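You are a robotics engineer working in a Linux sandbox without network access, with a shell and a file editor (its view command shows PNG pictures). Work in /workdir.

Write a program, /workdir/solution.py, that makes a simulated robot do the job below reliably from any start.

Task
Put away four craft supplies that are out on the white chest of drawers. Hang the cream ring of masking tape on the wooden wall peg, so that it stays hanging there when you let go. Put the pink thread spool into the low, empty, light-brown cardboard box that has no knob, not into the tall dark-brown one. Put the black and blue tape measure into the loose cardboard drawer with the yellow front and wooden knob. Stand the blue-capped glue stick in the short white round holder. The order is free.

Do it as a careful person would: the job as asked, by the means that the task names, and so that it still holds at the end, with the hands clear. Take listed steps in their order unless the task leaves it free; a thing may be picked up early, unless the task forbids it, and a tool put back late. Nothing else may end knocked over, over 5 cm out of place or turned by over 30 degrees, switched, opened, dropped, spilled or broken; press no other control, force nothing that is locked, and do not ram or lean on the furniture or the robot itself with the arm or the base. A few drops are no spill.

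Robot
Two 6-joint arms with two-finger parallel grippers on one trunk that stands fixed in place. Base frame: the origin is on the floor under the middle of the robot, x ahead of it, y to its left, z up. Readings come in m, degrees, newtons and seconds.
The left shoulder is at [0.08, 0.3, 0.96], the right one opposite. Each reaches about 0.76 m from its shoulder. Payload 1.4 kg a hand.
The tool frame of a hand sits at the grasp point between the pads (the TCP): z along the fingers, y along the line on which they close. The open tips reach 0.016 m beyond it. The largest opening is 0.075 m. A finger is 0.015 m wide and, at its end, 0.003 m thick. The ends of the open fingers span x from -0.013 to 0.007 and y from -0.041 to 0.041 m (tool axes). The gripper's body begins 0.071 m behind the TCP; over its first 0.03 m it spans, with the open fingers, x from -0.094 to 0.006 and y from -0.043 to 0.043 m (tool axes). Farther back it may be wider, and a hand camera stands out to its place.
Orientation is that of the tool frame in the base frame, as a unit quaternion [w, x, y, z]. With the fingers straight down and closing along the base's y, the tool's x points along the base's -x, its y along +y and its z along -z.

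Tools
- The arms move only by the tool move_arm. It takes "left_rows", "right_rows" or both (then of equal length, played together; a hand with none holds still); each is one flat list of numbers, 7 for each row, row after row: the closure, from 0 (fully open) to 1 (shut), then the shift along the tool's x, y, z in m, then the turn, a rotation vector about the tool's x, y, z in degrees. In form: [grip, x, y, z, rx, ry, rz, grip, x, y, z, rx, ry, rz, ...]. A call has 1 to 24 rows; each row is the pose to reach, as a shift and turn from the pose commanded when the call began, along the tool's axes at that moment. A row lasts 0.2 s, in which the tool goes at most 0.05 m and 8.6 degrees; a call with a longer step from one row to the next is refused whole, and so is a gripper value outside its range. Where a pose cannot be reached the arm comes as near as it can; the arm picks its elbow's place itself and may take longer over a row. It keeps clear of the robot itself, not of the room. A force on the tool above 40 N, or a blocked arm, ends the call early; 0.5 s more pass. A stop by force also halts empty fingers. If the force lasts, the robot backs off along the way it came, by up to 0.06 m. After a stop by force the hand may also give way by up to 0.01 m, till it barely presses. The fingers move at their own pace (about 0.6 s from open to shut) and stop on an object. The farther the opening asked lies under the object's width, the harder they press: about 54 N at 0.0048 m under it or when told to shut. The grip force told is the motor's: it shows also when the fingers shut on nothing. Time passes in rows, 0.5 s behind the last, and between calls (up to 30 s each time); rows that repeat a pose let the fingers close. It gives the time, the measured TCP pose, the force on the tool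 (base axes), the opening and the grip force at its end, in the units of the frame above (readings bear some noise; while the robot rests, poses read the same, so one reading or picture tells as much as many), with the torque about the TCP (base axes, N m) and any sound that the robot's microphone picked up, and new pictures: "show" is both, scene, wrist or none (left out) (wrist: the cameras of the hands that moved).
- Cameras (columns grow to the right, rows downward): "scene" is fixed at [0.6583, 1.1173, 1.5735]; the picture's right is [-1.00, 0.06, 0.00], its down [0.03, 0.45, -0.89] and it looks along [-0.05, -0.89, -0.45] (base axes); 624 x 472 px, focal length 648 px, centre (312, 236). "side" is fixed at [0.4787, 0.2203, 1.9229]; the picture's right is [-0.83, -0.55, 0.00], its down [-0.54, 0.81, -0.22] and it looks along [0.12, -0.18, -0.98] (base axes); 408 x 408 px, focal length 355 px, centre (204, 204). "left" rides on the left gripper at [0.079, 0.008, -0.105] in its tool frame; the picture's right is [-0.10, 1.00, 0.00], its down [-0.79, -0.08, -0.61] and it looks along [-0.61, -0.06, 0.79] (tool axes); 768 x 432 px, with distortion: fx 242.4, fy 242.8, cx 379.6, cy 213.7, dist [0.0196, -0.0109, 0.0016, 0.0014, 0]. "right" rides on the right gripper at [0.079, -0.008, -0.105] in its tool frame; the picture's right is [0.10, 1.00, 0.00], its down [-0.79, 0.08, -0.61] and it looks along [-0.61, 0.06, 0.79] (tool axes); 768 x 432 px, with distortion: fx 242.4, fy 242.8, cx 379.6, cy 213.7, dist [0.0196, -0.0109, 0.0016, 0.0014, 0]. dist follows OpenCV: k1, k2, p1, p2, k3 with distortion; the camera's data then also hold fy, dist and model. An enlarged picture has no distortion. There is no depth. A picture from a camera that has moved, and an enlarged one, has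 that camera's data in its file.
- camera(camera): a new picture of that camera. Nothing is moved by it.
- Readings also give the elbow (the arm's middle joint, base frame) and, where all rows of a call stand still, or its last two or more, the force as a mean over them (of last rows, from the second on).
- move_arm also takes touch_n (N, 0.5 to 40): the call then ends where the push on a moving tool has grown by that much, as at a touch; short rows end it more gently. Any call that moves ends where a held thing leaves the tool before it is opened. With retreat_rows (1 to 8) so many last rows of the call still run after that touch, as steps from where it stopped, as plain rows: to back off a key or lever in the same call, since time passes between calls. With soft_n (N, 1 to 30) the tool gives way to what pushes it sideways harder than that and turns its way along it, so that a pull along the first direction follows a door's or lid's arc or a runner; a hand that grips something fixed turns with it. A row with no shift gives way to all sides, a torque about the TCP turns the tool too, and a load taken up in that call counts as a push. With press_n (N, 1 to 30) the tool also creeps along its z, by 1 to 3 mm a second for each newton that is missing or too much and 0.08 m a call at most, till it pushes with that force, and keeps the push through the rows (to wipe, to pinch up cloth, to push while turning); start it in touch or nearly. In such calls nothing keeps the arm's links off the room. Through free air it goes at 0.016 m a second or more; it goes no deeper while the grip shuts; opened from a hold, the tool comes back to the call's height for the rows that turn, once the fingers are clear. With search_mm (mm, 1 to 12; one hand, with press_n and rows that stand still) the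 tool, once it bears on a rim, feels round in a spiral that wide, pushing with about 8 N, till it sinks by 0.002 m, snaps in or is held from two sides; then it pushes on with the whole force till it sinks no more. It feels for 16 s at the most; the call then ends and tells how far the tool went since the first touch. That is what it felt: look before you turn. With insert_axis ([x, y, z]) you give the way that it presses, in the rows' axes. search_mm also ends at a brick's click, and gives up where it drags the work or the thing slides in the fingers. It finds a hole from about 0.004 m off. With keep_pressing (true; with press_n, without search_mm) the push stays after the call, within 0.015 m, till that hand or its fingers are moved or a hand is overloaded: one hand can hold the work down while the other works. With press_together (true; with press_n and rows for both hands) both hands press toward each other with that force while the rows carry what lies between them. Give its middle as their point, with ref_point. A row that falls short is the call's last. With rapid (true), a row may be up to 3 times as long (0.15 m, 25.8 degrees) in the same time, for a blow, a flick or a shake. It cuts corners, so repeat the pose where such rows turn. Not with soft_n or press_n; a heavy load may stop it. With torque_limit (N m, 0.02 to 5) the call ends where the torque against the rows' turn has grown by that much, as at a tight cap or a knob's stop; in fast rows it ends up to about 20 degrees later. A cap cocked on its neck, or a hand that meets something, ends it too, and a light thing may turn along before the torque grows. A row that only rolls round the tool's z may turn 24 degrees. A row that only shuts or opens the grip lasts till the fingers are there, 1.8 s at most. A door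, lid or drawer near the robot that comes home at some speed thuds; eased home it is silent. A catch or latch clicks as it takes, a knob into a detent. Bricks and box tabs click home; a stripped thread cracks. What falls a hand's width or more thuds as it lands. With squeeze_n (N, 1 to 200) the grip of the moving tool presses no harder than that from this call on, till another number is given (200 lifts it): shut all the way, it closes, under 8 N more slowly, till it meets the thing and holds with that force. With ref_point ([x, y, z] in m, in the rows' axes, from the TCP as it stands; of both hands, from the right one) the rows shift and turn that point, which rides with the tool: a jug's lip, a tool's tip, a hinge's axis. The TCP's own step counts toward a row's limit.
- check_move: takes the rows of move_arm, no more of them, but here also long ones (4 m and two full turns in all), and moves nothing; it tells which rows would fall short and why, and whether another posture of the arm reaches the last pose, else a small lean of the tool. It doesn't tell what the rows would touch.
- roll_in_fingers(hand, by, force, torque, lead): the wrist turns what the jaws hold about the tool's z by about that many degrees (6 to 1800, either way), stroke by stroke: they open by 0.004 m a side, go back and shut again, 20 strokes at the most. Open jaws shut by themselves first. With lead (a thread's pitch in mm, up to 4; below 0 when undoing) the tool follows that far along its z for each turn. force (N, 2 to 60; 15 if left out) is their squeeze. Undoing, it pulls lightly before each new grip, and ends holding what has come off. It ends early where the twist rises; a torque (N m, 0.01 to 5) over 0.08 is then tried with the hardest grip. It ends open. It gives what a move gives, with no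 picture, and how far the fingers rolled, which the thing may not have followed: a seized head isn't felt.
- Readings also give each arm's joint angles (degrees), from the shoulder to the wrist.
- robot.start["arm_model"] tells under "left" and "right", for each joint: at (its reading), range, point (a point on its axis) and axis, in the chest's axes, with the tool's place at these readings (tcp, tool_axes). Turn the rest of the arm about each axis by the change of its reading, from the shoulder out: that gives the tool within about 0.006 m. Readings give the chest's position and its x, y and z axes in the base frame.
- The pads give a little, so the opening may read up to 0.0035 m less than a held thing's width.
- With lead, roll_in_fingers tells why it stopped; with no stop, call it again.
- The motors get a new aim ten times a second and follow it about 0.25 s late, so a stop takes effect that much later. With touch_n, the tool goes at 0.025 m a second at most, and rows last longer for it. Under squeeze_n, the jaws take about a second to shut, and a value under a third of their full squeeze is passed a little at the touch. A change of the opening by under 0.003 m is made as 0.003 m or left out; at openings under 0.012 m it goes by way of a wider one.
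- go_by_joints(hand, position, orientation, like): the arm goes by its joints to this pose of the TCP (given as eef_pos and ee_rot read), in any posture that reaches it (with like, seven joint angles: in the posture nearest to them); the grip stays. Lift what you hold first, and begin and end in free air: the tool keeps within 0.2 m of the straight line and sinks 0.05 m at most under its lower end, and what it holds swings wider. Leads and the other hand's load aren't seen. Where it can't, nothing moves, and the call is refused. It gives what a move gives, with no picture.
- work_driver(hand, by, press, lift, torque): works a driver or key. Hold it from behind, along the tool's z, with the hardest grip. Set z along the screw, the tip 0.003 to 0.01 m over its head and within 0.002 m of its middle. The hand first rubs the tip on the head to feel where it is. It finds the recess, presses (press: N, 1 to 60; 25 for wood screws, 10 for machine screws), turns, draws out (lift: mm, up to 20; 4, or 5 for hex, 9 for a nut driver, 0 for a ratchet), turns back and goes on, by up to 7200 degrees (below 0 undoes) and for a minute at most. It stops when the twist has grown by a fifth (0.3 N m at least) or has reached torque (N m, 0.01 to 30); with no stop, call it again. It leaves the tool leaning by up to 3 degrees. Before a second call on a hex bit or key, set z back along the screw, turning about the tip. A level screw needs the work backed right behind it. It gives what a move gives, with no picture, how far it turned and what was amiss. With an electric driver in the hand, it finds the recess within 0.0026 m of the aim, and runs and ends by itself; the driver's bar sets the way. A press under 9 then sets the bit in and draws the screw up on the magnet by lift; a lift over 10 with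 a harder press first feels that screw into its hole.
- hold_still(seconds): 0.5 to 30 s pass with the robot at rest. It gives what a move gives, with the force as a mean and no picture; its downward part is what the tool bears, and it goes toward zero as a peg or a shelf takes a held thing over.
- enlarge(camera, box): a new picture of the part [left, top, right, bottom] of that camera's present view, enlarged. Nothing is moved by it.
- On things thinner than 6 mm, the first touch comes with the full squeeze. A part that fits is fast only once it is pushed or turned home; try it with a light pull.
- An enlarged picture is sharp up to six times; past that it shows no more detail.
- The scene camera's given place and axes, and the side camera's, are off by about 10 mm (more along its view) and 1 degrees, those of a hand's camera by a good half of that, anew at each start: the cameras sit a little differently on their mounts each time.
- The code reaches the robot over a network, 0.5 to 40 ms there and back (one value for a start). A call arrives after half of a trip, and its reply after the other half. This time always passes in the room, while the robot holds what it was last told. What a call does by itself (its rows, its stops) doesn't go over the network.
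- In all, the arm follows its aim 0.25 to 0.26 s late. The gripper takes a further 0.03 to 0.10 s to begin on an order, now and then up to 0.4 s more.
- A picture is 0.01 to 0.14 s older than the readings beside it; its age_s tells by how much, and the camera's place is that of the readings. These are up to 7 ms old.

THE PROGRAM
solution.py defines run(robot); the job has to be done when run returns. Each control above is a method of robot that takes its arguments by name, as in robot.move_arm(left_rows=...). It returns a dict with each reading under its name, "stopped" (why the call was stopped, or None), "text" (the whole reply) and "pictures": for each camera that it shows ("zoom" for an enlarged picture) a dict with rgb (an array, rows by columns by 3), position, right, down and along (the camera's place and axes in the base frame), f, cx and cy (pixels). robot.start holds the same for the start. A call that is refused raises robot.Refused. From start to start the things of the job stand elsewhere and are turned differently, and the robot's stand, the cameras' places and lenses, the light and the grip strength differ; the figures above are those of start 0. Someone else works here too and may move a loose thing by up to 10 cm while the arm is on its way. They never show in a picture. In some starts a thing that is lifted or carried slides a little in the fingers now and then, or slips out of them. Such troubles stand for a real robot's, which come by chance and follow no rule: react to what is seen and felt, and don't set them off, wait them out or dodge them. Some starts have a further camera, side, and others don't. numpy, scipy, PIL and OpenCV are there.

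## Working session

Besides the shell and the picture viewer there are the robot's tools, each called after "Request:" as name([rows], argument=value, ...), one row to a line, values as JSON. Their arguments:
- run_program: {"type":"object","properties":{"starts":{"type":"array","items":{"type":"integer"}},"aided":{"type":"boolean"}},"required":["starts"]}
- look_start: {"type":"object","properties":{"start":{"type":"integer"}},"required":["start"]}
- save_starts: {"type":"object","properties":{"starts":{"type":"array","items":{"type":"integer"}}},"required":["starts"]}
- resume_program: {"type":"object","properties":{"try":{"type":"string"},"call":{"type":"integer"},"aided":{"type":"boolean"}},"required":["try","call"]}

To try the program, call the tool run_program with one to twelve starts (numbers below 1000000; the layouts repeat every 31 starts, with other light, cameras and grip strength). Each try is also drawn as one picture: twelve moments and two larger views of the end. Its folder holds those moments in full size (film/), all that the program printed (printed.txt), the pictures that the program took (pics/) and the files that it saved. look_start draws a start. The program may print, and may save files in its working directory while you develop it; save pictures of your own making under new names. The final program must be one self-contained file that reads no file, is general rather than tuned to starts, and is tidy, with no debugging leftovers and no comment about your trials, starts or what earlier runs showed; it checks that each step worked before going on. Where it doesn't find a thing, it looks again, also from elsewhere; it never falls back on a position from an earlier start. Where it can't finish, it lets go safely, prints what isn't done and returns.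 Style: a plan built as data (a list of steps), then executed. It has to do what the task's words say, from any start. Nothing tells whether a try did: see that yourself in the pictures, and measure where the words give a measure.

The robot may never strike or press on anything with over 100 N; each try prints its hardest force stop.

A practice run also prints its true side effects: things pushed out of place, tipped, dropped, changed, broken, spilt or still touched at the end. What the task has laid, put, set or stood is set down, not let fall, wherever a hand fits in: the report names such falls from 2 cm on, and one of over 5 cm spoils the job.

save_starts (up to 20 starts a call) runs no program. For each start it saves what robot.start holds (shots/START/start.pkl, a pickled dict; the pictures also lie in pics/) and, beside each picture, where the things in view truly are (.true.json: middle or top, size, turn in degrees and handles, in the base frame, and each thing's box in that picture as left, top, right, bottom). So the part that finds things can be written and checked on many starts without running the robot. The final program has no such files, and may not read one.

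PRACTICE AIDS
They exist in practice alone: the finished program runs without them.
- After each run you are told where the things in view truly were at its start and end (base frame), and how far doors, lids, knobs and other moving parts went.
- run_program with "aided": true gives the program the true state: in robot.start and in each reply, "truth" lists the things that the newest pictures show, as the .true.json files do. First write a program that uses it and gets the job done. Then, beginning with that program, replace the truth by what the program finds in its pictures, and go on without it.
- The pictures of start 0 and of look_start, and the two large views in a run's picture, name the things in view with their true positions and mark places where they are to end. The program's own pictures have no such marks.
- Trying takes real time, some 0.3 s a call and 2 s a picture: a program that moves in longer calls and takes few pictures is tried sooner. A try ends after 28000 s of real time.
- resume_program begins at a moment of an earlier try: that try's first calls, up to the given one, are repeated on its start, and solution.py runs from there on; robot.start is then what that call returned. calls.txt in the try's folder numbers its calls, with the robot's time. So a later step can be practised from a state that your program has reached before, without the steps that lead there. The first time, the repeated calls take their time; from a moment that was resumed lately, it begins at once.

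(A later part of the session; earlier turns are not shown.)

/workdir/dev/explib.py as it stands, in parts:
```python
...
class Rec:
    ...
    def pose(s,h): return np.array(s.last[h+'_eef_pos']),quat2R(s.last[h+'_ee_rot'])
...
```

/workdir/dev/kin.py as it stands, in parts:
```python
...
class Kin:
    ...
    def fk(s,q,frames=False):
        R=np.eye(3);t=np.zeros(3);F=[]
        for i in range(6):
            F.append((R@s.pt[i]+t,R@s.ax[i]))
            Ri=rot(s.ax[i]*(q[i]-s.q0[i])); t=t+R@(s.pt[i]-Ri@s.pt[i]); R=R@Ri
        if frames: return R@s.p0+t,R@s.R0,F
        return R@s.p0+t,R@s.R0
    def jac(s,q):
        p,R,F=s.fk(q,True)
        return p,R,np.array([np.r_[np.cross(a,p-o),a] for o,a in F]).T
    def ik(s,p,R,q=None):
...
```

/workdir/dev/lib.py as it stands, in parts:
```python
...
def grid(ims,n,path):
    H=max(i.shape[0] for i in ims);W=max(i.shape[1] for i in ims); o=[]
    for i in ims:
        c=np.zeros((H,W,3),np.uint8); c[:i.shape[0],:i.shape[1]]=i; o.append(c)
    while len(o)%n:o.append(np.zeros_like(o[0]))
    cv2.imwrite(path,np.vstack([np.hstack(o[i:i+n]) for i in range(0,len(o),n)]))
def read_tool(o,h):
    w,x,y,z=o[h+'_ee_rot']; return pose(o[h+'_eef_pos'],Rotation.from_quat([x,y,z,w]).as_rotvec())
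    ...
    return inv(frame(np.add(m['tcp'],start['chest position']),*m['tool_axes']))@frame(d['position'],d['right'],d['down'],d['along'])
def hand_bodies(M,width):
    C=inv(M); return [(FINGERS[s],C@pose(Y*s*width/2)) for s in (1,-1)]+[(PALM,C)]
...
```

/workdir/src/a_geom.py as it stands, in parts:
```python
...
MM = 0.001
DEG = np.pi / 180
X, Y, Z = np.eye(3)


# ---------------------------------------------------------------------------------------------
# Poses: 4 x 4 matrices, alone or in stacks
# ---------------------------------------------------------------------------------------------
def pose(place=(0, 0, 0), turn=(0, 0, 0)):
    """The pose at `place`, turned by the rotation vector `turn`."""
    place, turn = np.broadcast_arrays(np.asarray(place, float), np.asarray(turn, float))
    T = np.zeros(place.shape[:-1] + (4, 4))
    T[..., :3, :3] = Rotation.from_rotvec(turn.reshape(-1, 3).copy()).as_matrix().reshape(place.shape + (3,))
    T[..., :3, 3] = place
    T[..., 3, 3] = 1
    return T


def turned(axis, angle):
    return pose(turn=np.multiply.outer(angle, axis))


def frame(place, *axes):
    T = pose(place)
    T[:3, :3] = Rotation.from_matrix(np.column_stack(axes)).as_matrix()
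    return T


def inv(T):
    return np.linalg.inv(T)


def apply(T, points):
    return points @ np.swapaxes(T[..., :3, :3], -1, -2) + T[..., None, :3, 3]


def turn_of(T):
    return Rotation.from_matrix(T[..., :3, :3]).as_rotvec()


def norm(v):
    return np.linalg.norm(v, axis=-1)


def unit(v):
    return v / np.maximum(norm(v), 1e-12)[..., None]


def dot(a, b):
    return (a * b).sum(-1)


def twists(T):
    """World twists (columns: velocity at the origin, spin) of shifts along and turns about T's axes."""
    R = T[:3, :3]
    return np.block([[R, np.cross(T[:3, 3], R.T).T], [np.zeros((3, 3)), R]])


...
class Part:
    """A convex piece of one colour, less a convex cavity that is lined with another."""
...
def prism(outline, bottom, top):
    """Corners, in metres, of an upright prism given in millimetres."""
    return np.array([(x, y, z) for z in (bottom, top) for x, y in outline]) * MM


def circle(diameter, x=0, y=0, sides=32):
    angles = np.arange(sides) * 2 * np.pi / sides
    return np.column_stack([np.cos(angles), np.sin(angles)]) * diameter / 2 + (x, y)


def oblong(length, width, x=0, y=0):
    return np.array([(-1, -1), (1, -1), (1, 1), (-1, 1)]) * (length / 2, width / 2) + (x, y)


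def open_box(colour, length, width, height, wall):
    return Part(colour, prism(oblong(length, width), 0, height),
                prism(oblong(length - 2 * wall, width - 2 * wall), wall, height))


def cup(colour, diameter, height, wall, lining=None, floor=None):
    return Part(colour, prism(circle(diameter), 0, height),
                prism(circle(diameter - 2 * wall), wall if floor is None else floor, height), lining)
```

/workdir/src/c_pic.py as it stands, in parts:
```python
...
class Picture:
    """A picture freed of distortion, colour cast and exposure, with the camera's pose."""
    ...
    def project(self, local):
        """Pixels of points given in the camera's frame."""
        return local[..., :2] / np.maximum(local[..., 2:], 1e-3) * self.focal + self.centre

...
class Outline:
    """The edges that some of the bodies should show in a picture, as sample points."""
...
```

```bash
cd /workdir; cat dev/mm.py; python dev/mm.py view/a.png 2 runs/005_start0/pics/007_left.png runs/005_start0/pics/012_left.png runs/005_start0/pics/020_left.png runs/005_start0/pics/033_right.png runs/005_start0/pics/038_right.png runs/005_start0/pics/040_right.png; cat runs/005_start0/calls.txt | cut -c1-150 | head -20
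```

```text
import sys,cv2,numpy as np
out=sys.argv[1]; n=int(sys.argv[2]); ims=[cv2.imread(f) for f in sys.argv[3:]]
H=max(i.shape[0] for i in ims);W=max(i.shape[1] for i in ims)
o=[]
for f,i in zip(sys.argv[3:],ims):
    c=np.zeros((H,W,3),np.uint8); c[:i.shape[0],:i.shape[1]]=i; cv2.putText(c,f.split('/')[-1][:-4],(5,H-8),0,0.6,(0,255,255),1); o.append(c)
while len(o)%n:o.append(np.zeros_like(o[0]))
cv2.imwrite(out,np.vstack([np.hstack(o[i:i+n]) for i in range(0,len(o),n)]))
1 1.6 s move_arm
2 3.1 s move_arm
3 4.6 s move_arm
4 6.1 s move_arm
5 7.7 s move_arm
6 7.7 s camera
7 11.1 s move_arm
8 11.1 s camera
9 13.8 s move_arm
10 13.8 s camera
11 15.4 s move_arm
12 15.4 s camera
13 19.8 s move_arm
14 19.8 s camera
15 21.1 s move_arm
16 23.0 s move_arm
17 23.1 s camera
18 24.6 s move_arm
19 24.6 s camera
20 27.0 s move_arm
```

View /workdir/view/a.png

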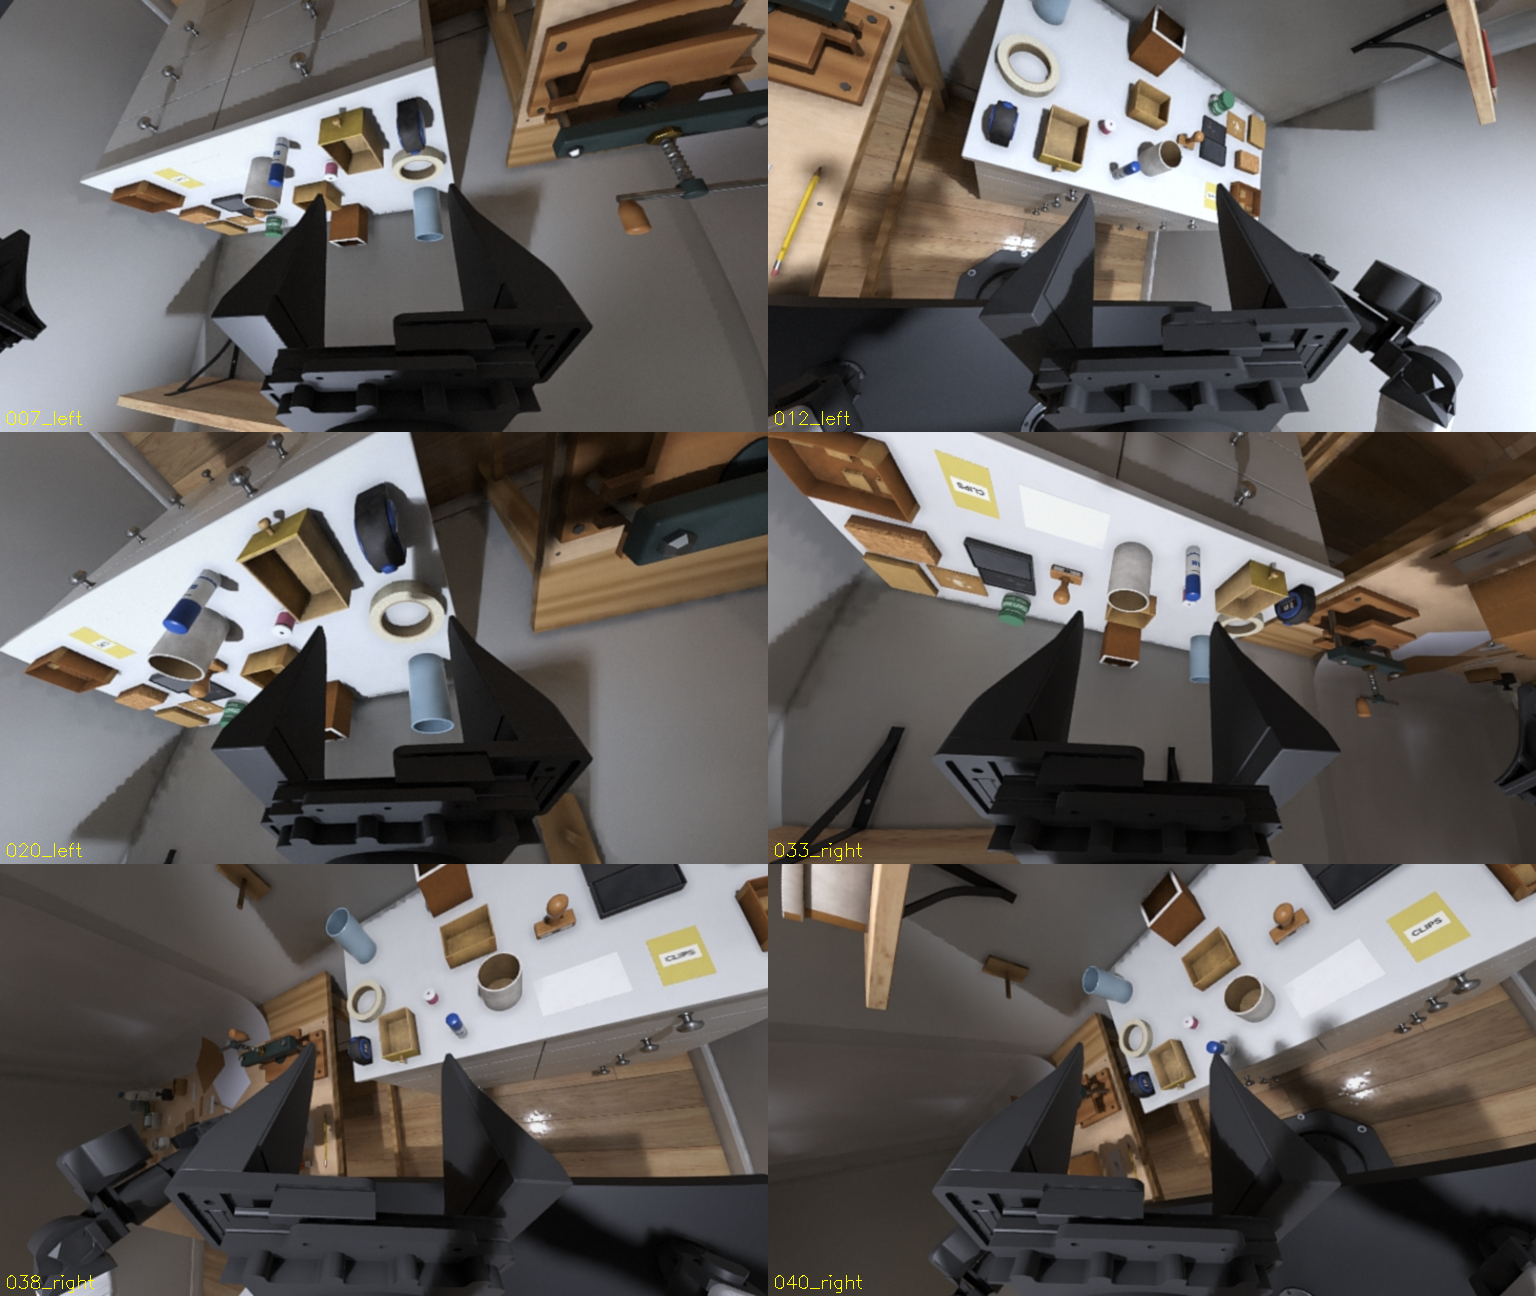

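```bash
cd /workdir; export OMP_NUM_THREADS=1 OPENBLAS_NUM_THREADS=1; cat > dev/armerr2.py <<'E'
exec(open('/workdir/dev/lib.py').read()); exec(open('/workdir/dev/kin.py').read())
from scipy.optimize import minimize
D=[d for d in pickle.load(open('/workdir/dev/cams.pkl','rb')) if d['q']>0.3]
print(len(D))
G={}
for d in D:
    true=d['C']@inv(d['M']); read=d['read']; E=inv(read)@true; e=np.r_[E[:3,3],turn_of(E)]
    K=Kin(d['st'],d['h']); q,ok=K.ik(read[:3,3],read[:3,:3]); p,R,J=K.jac(q)
    A=np.kron(np.eye(2),R.T); Jq=A@J
    _,_,F=K.fk(q,True)
    # gravity torque
    pts=[(F[2][0],1.0,2),(F[3][0],1.0,3),(F[4][0],0.5,4),(p+R@[-.04,0,-.11],0.9,6)]
    tau=np.array([sum(m*np.cross(P-F[i][0],[0,0,-9.81])@F[i][1] for P,m,k in pts if k>i) for i in range(6)])
    Js=np.linalg.solve(twists(read),twists(pose([0.06,0.3 if d['h']=='left' else -0.3,0.96])))
    Ad=np.linalg.solve(twists(read),twists(d['C'])); 
    G.setdefault((d['run'],d['h']),[]).append(dict(e=e,Jq=Jq,Js=Js,tau=tau,q=q,cov=Ad@d['cov']@Ad.T,T=read))
def K_(g,p,use):
    n=len(g); s=np.exp(p)
    Jq=np.vstack([a['Jq'] for a in g]); Js=np.vstack([a['Js'] for a in g]); Jt=np.vstack([np.eye(6)]*n); Jg=np.vstack([a['Jq']*a['tau'] for a in g])
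    K=Jt@np.diag(np.r_[[s[0]*MM]*3,[s[1]*DEG]*3]**2)@Jt.T+Js@np.diag(np.r_[[s[2]*MM]*3,[s[3]*DEG]*3]**2)@Js.T
    if 'q' in use: K+=Jq@np.diag(np.r_[[s[4]*DEG]*3,[s[5]*DEG]*3]**2)@Jq.T
    if 'g' in use: K+=Jg@np.diag(np.r_[[s[6]*DEG]*3,[s[7]*DEG]*3]**2)@Jg.T
    for i,a in enumerate(g):
        N=a['cov']+np.diag(np.r_[[s[8]*MM]*3,[s[9]*DEG]*3]**2)
        if 'p' in use: N=N+a['Jq']@np.diag(np.r_[[s[10]*DEG]*3,[s[11]*DEG]*3]**2)@a['Jq'].T
        K[6*i:6*i+6,6*i:6*i+6]+=N
    return K,np.concatenate([a['e'] for a in g])
def nll(p,use):
    t=0
    for g in G.values():
        K,e=K_(g,p,use); t+=0.5*e@np.linalg.solve(K,e)+0.5*np.linalg.slogdet(K)[1]
    return t+0.01*(p**2).sum()
for use in ('','q','qp','qpg'):
    r=minimize(nll,np.zeros(12),args=(use,),method='L-BFGS-B'); res=[]
    for g in G.values():
        K,e=K_(g,r.x,use); Ki=np.linalg.inv(K); a=Ki@e
        for i in range(len(g)): s=slice(6*i,6*i+6); res.append(np.linalg.solve(Ki[s,s],a[s]))
    res=np.array(res)/np.r_[[MM]*3,[DEG]*3]; print(use,round(r.fun,1),np.exp(r.x)); print('  loo',res.std(0),np.abs(res).max(0))
E
python dev/armerr2.py
```

```text
99
 -2697.3 [2.78  1.103 3.959 1.018 1.    1.    1.    1.    2.46  0.406 1.    1.   ]
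  loo [3.244 2.822 3.306 0.477 0.593 0.503] [ 9.226  7.512 10.633  1.595  1.839  1.549]
q -3051.5 [1.127 0.16  4.349 0.588 0.45  1.661 1.    1.    1.008 0.126 1.    1.   ]
  loo [2.392 1.795 2.537 0.225 0.42  0.222] [7.855 4.2   9.72  0.608 1.73  0.655]
qp -3070.3 [1.33  0.18  4.157 0.59  0.423 1.668 1.    1.    0.62  0.053 0.108 0.01 ]
  loo [2.364 1.98  2.477 0.216 0.413 0.216] [7.191 4.13  9.168 0.62  1.75  0.681]
qpg -3074.3 [1.113 0.175 4.188 0.598 0.315 1.672 0.023 0.265 0.622 0.05  0.103 0.01 ]
  loo [2.337 1.962 2.463 0.22  0.429 0.215] [7.441 4.154 9.214 0.645 1.899 0.642]
```

```bash
cd /workdir; export OMP_NUM_THREADS=1 OPENBLAS_NUM_THREADS=1; cat > dev/crop.py <<'E'
exec(open('/workdir/dev/lib.py').read())
D=[d for d in pickle.load(open('/workdir/dev/cams.pkl','rb')) if d['q']>0.3]
def crops(name,Wfun,parts,n,half,cen=(0,0,0.03),runs=None):
    L=[]
    for d in D:
        if runs and not d['run'].endswith(runs): continue
        T=inv(d['C'])@Wfun(d); c=apply(T,np.array([cen]))[0]; p=None
        if c[2]<0.05: continue
        u=c[:2]/c[2]*242+[380,214]
        if 60<u[0]<700 and 30<u[1]<(200 if 220<u[0]<580 else 380): L.append((norm(c),d,T,c))
    L.sort(key=lambda a:a[0]); ims=[]
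    for _,d,T,c in L[::max(1,len(L)//n//2)][:n]:
        p=Picture(d['rep']['pictures'][d['h']]); u=p.project(c); s=125/(half*242/c[2])
        A=np.array([[s,0,125-s*u[0]],[0,s,125-s*u[1]]]); im=cv2.warpAffine(p.rgb[:,:,::-1].astype(np.uint8),A,(250,250),flags=cv2.INTER_CUBIC)
        o=Outline(p,[(parts,T)],[0])
        for q in o.pixel: cv2.circle(im,tuple((A@np.r_[q,1]).round().astype(int)),1,(0,255,0),-1)
        ims.append(im)
    return ims
if __name__=='__main__':
    knob=Part('wood',apply(pose([0.053,0,0.0275],Y*90*DEG),np.vstack([prism(circle(8,sides=12),0,1),prism(circle(15,sides=12),9,13),prism(circle(8,sides=12),15,16)])))
    ims=crops('drawer',lambda d:d['W']['drawer'],SHAPES['drawer']+[knob],6,0.06,(0.04,0,0.03))+crops('drawer',lambda d:d['W']['drawer'],SHAPES['drawer']+[knob],6,0.06,(0.04,0,0.03),'start1')
    stamp=[Part('wood',prism(oblong(62,32),0,24)),Part('wood',np.vstack([prism(circle(12,sides=12),24,25),prism(circle(30,sides=12),58,68),prism(circle(16,sides=12),77,78)]))]
    ims+=crops('stamp',lambda d:pose(d['W']['chest'][:3,3]+[0.58-0.368,-0.32-0.1785,0],Z*np.pi/2),stamp,6,0.06,(0,0,0.04))
    press=[Part('wood',prism(oblong(120,300,142,300),-80,220))]
    ims+=crops('press',lambda d:d['W']['chest'],press,6,0.15,(0.142,0.17,0.15))
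    grid(ims,6,'/workdir/view/a.png')
E
python dev/crop.py
```

```text
(no output)
```

View /workdir/view/a.png

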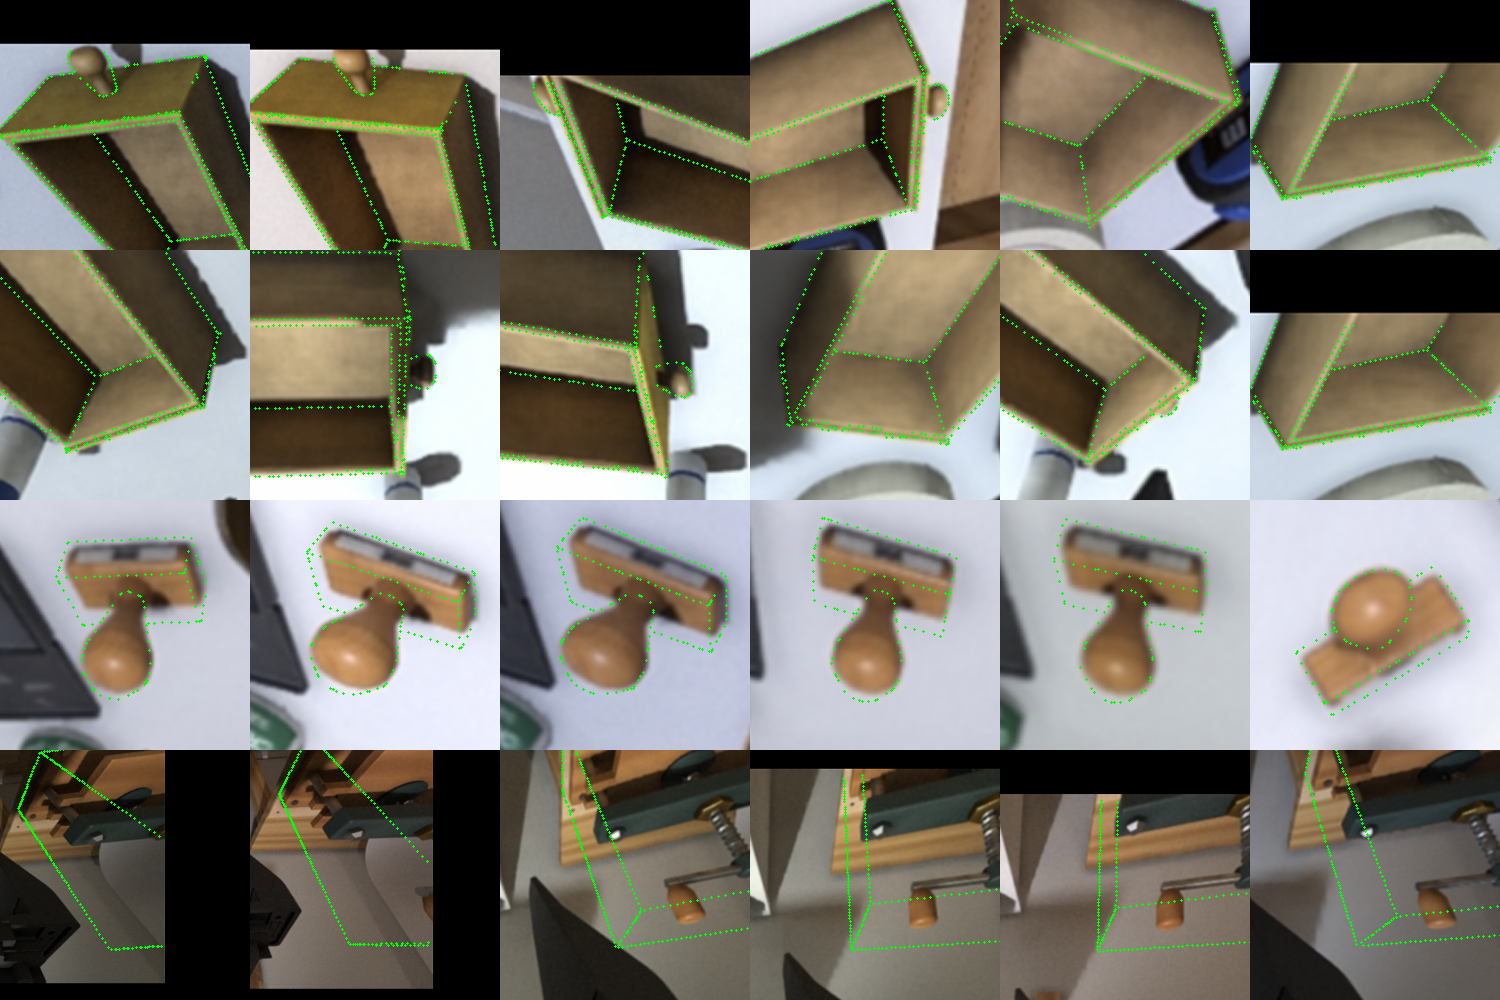

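```bash
cd /workdir; export OMP_NUM_THREADS=1 OPENBLAS_NUM_THREADS=1
python - <<'E'
s=open('src/a_geom.py').read()
s=s.replace('''X, Y, Z = np.eye(3)
''','''X, Y, Z = np.eye(3)
HANDS = ('left', 'right')
RANDOM = np.random.default_rng(0)
''')
s=s.replace('''# Poses: 4 x 4 matrices, alone or in stacks''','''# Geometry: poses are 4 x 4 matrices, alone or in stacks''')
s=s.replace('''    T[..., :3, :3] = Rotation.from_rotvec(turn.reshape(-1, 3).copy()).as_matrix().reshape(place.shape + (3,))
''','''    T[..., :3, :3] = Rotation.from_rotvec(turn.reshape(-1, 3).copy()).as_matrix().reshape(turn.shape + (3,))
''')
s=s.replace('''def frame(place''','''def shifted(T, shift):
    return pose(shift) @ T


def frame(place''')
s=s.replace('''def inv(T):
    return np.linalg.inv(T)
''','''def inv(T):
    result = T.copy()
    result[..., :3, :3] = np.swapaxes(T[..., :3, :3], -1, -2)
    result[..., :3, 3:] = -result[..., :3, :3] @ T[..., :3, 3:]
    return result
''')
s=s.replace('''def turn_of(T):
    return Rotation.from_matrix(T[..., :3, :3]).as_rotvec()
''','''def place_of(T):
    return T[..., :3, 3]


def turn_of(T):
    return Rotation.from_matrix(T[..., :3, :3].reshape(-1, 3, 3)).as_rotvec().reshape(place_of(T).shape)
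''')
a=s.index('def twists(T)'); b=s.index('# ----',a)
s=s[:a]+'''def angle_about(axis, a, b):
    """The turn about `axis` that takes the direction of `a` to that of `b`."""
    return np.arctan2(dot(axis, np.cross(a, b)), dot(a, b) - dot(a, axis) * dot(b, axis))


def evolve(cost, guesses, stages, keep=30, brood=400):
    """Minimises cost(guesses, stage) by breeding from the best guesses, once for each stage."""
    for stage in stages:
        costs = cost(guesses, stage)
        order = np.argsort(costs)[:keep]
        best = guesses[order]
        spread = RANDOM.normal(size=(brood, len(best))) @ (best - best.mean(0)) / np.sqrt(len(best))
        offspring = RANDOM.choice(best, brood) + spread * RANDOM.uniform(0.1, 1.2, (brood, 1))
        guesses = np.vstack([best, offspring])
    return best[0], costs[order[0]]


'''+s[b:]
s+='''

def block(colour, x, y, z):
    """A block between the bounds x, y and z, in metres."""
    return Part(colour, list(itertools.product(x, y, z)))


def lathed(colour, *profile, sides=20):
    """A round part whose profile is given as pairs of height and diameter, in millimetres."""
    return Part(colour, [(x * MM, y * MM, z * MM) for z, diameter in profile for x, y in circle(diameter, sides=sides)])


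def moved(T, part):
    return Part(part.colour, apply(T, part.outer.corners))
'''
open('src/a_geom.py','w').write(s)
E
cat > src/b_cat.py <<'E'


# ---------------------------------------------------------------------------------------------
# What things look like.  Each shape has its origin in the middle of its foot.
# ---------------------------------------------------------------------------------------------

def finger(side):
    """One finger's parts in the tool frame, with the jaws shut."""
    def section(z, back, inner, outer):
        return [(x * MM, side * y * MM, z * MM) for x in (back, 7) for y in (inner, outer)]
    cuts = [section(16, -6, 0.1, 2.1), section(-12, -30, 0.75, 7), section(-55, -69, 3.9, 25)]
    return [Part('black', cuts[0] + cuts[1]), Part('black', cuts[1] + cuts[2])]


def rings(diameter, *heights):
    return np.array([(x, y, z) for z in heights for x, y in circle(diameter, sides=8)]) * MM


def lying(half_width, half_height, axis=Y):
    return pose(Z * half_width * MM, axis * 90 * DEG) @ pose(-Z * half_height * MM)


@dataclass
class Kind:
    parts: list
    mark: str                # its most telling colour
    marks: np.ndarray        # points at which that colour shows from above
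    repeats: int = 0         # the turn in degrees after which it looks the same; 0 if it is round
    toppled: tuple = ()      # the poses in which it can rest besides upright

    def __post_init__(self):
        self.corners = np.vstack([part.outer.corners for part in self.parts])
        self.centre = (self.corners.min(0) + self.corners.max(0)) / 2
        self.skin = thinned(np.vstack([part.outer.edges[:, 0] for part in self.parts]), 8 * MM)


def thinned(points, spacing):
    return points[np.unique((points / spacing).round(), axis=0, return_index=True)[1]]


CHEST_HEIGHT, CHEST_DEPTH, CHEST_WIDTH = 0.84, 0.472, 0.894
MEASURE_OUTLINE = np.vstack([circle(67, 0, 33)[:17], [(-34, 4), (-30, 0), (30, 0), (34, 4)]])
ON_EDGE = turned(X, 90 * DEG)
KINDS = {
    'spool': Kind([lathed('pink', (4, 26.5), (36, 26.5)), lathed('grey', (0, 30), (4, 30)),
                   lathed('grey', (36, 30), (40, 30))],
                  'pink', rings(10, 10, 22), toppled=(lying(15, 20),)),
    'glue': Kind([lathed('blue', (61, 24), (94, 24), (97.5, 18)), lathed('grey', (0, 24), (61, 24))],
                 'blue', rings(12, 70, 88), toppled=(lying(12, 48),)),
    'measure': Kind([Part('black', apply(ON_EDGE, prism(MEASURE_OUTLINE, -15, 15))),
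                     Part('blue', apply(ON_EDGE, prism(circle(54, 0, 34, 24), -16, 16)))],
                    'black', rings(40, 30, 55) * (1, 0.3, 1), 180, (lying(16, 33, X), lying(34, 33))),
    'ring': Kind([cup('cream', 112, 25, 18, 'tan', floor=0)], 'cream', rings(96, 12, 24)),
    'tumbler': Kind([cup('sky', 70, 130, 3)], 'sky', rings(50, 20, 110)),
    'holder': Kind([cup('grey', 72, 95, 3, 'tan')], 'tan', rings(48, 95)),
    'tall box': Kind([open_box('brown', 95, 70, 108, 6)], 'brown', rings(55, 15, 60), 180),
    'drawer': Kind([open_box('tan', 104, 77.5, 53.5, 2.5), Part('yellow', prism(oblong(1, 80, 52.5), 0, 55)),
                    moved(pose((0.053, 0, 0.0275), Y * 90 * DEG), lathed('wood', (0, 6), (11, 14), (16, 8), sides=12))],
                   'tan', rings(65, 8, 45), 360),
    'box': Kind([open_box('tan', 100, 80, 50, 2.5)], 'tan', rings(65, 8, 45), 180),
    'stamp': Kind([Part('wood', prism(oblong(60, 24), 2, 22)),
                   lathed('wood', (24, 10), (54, 28), (66, 29), (77, 14), sides=12)], 'wood', rings(14, 20, 62), 180),
    'peg': Kind([Part('wood', prism(oblong(11, 60, 5.5), -50, 50)),
                 moved(turned(Y, -90 * DEG), lathed('wood', (0, 12), (80, 12), sides=16))],
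                'wood', apply(turned(Y, 90 * DEG), rings(50, 0)) * (1, 1, 1.6)),
}
FINGERS = {'finger+': 1, 'finger-': -1}
SHAPES = {name: kind.parts for name, kind in KINDS.items()}
SHAPES.update({name: finger(side) for name, side in FINGERS.items()})
SHAPES['palm'] = [block('black', (-0.095, 0.007), (-0.045, 0.045), (-0.095, -0.058))]
SHAPES['chest'] = [block('white', (0, CHEST_DEPTH), (-CHEST_WIDTH, 0), (-1 * MM, 0))]
E
cat > src/d_arm.py <<'E'


# ---------------------------------------------------------------------------------------------
# The arms
# ---------------------------------------------------------------------------------------------

JOINTS = [0, 1, 3, 4, 5, 6]      # where the six real joints stand in the robot's lists
LEAST_BEND = 18 * DEG            # of the elbow
JAW_SPAN = 0.075


class Arm:
    """An arm's kinematics in the base frame.  A posture is its six joint angles."""

    def __init__(self, start, hand):
        model = start['arm_model'][hand]
        trunk = frame(start['chest position'], *start['chest axes'])
        self.at, self.limits = (np.radians(model[key])[JOINTS] for key in ('at', 'range'))
        self.points = apply(trunk, np.array(model['point'])[JOINTS])
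        self.axes = unit(np.array(model['axis'])[JOINTS]) @ trunk[:3, :3].T
        self.tool = trunk @ frame(model['tcp'], *model['tool_axes'])
        self.wrist = self.points[5] + self.axes[5] * ((self.points[4] - self.points[5]) @ self.axes[5])

    def joint(self, index, change):
        T = turned(self.axes[index], change)
        T[..., :3, 3] = self.points[index] - T[..., :3, :3] @ self.points[index]
        return T

    def links(self, posture):
        """How each link has moved since the start."""
        return list(itertools.accumulate((self.joint(i, posture[..., i] - self.at[i]) for i in range(6)), np.matmul))

    def tool_at(self, posture):
        return self.links(posture)[-1] @ self.tool

    def posture_for(self, tool):
        """The posture that gives a tool pose, and its freedom: the angle left to the nearest limit."""
        def carried(T, point):
            return T[..., :3, :3] @ point + place_of(T)
        points, axes = self.points, self.axes
        motion = tool @ inv(self.tool)
        swing = angle_about(axes[0], self.wrist - points[0], carried(motion, self.wrist) - points[0])
        motion = self.joint(0, -swing) @ motion
        pointing = motion[..., :3, :3] @ axes[5]
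        wrist_axis = unit(np.cross(axes[3], pointing)) * np.sign(np.cross(axes[3], axes[5]) @ axes[4])
        pitch = angle_about(axes[3], axes[4], wrist_axis)
        reach = carried(motion, self.wrist) - points[1] - carried(turned(axes[3], pitch), self.wrist - points[3])
        upper, fore = points[2] - points[1], points[3] - points[2]
        cosine = (dot(reach, reach) - upper @ upper - fore @ fore) / (2 * norm(upper) * norm(fore))
        bend = np.arccos(cosine.clip(-1, 1))
        elbow = bend - angle_about(axes[2], upper, fore)
        shoulder = angle_about(axes[1], upper + carried(turned(axes[2], elbow), fore), reach)
        hand = turned(axes[3], -pitch) @ motion
        wave = angle_about(axes[4], axes[5], hand[..., :3, :3] @ axes[5])
        roll = angle_about(axes[5], axes[4], (turned(axes[4], -wave) @ hand)[..., :3, :3] @ axes[4])
        posture = self.at + np.stack([swing, shoulder, elbow, pitch - shoulder - elbow, wave, roll], -1)
        posture = (posture + np.pi) % (2 * np.pi) - np.pi
        freedom = np.minimum(posture - self.limits[:, 0], self.limits[:, 1] - posture).min(-1)
        return posture, np.minimum(freedom, bend - LEAST_BEND - np.maximum(cosine - 1, 0))
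E
python - <<'E'
s=open('/workdir/dev/lib.py').read()
s=s[:s.index('def hand_bodies')]
open('/workdir/dev/lib.py','w').write(s)
E
cat > dev/t_arm.py <<'E'
exec(open('/workdir/dev/lib.py').read())
for run in sorted(glob.glob('/workdir/runs/005_start*')):
    L=pickle.load(open(run+'/log.pkl','rb')); st=L[0][2]
    for h in HANDS:
        A=Arm(st,h); R=[o for t,k,o in L if h+'_joint angles' in o]
        q=np.radians([o[h+'_joint angles'] for o in R])[:,JOINTS]; T=np.array([read_tool(o,h) for o in R]); F=A.tool_at(q); E=inv(T)@F
        q2,fr=A.posture_for(F)
        print(h,np.abs(place_of(E)).max(0)/MM,np.abs(turn_of(E)).max(0)/DEG,np.abs(q2-q).max(0)/DEG,fr.min()/DEG)
t=time.time(); A.posture_for(np.tile(F[:50],(1000,1,1))); print(time.time()-t)
E
python dev/t_arm.py
```

```text
left [0.834 0.488 0.569] [0.12  0.186 0.124] [0.007 0.001 0.005 0.007 0.005 0.006] 1.3976163352565976
right [0.39  0.464 0.342] [0.171 0.067 0.146] [0.001 0.001 0.005 0.006 0.001 0.002] 8.295706848045326
left [0.647 0.437 0.442] [0.141 0.172 0.109] [0.008 0.004 0.009 0.011 0.005 0.006] 8.293288799297963
right [0.458 0.379 0.552] [0.208 0.153 0.134] [0.011 0.003 0.008 0.009 0.008 0.009] 7.707153269695331
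left [0.853 0.443 0.623] [0.161 0.115 0.101] [0.001 0.001 0.003 0.004 0.    0.001] 4.732474328218524
right [0.385 0.509 0.424] [0.12  0.169 0.075] [0.003 0.002 0.005 0.007 0.002 0.003] 1.8454703341895513
left [0.522 0.521 0.524] [0.162 0.155 0.147] [0.006 0.003 0.004 0.005 0.004 0.005] 5.0408816804693775
right [0.618 0.505 0.467] [0.121 0.14  0.103] [0.002 0.001 0.003 0.004 0.001 0.001] 3.0471363968697465
left [0.75  0.548 0.559] [0.111 0.132 0.157] [0.001 0.001 0.002 0.002 0.001 0.001] 7.699111051128435
right [0.523 0.436 0.433] [0.11  0.139 0.1  ] [0.01  0.001 0.003 0.003 0.007 0.008] 0.9225765080332449
left [0.415 0.535 0.549] [0.148 0.199 0.131] [0.008 0.007 0.007 0.008 0.006 0.006] 4.041529524768469
right [0.754 0.352 0.537] [0.145 0.139 0.105] [0.004 0.001 0.003 0.003 0.003 0.003] 1.3521928360845195
0.046888113021850586
```

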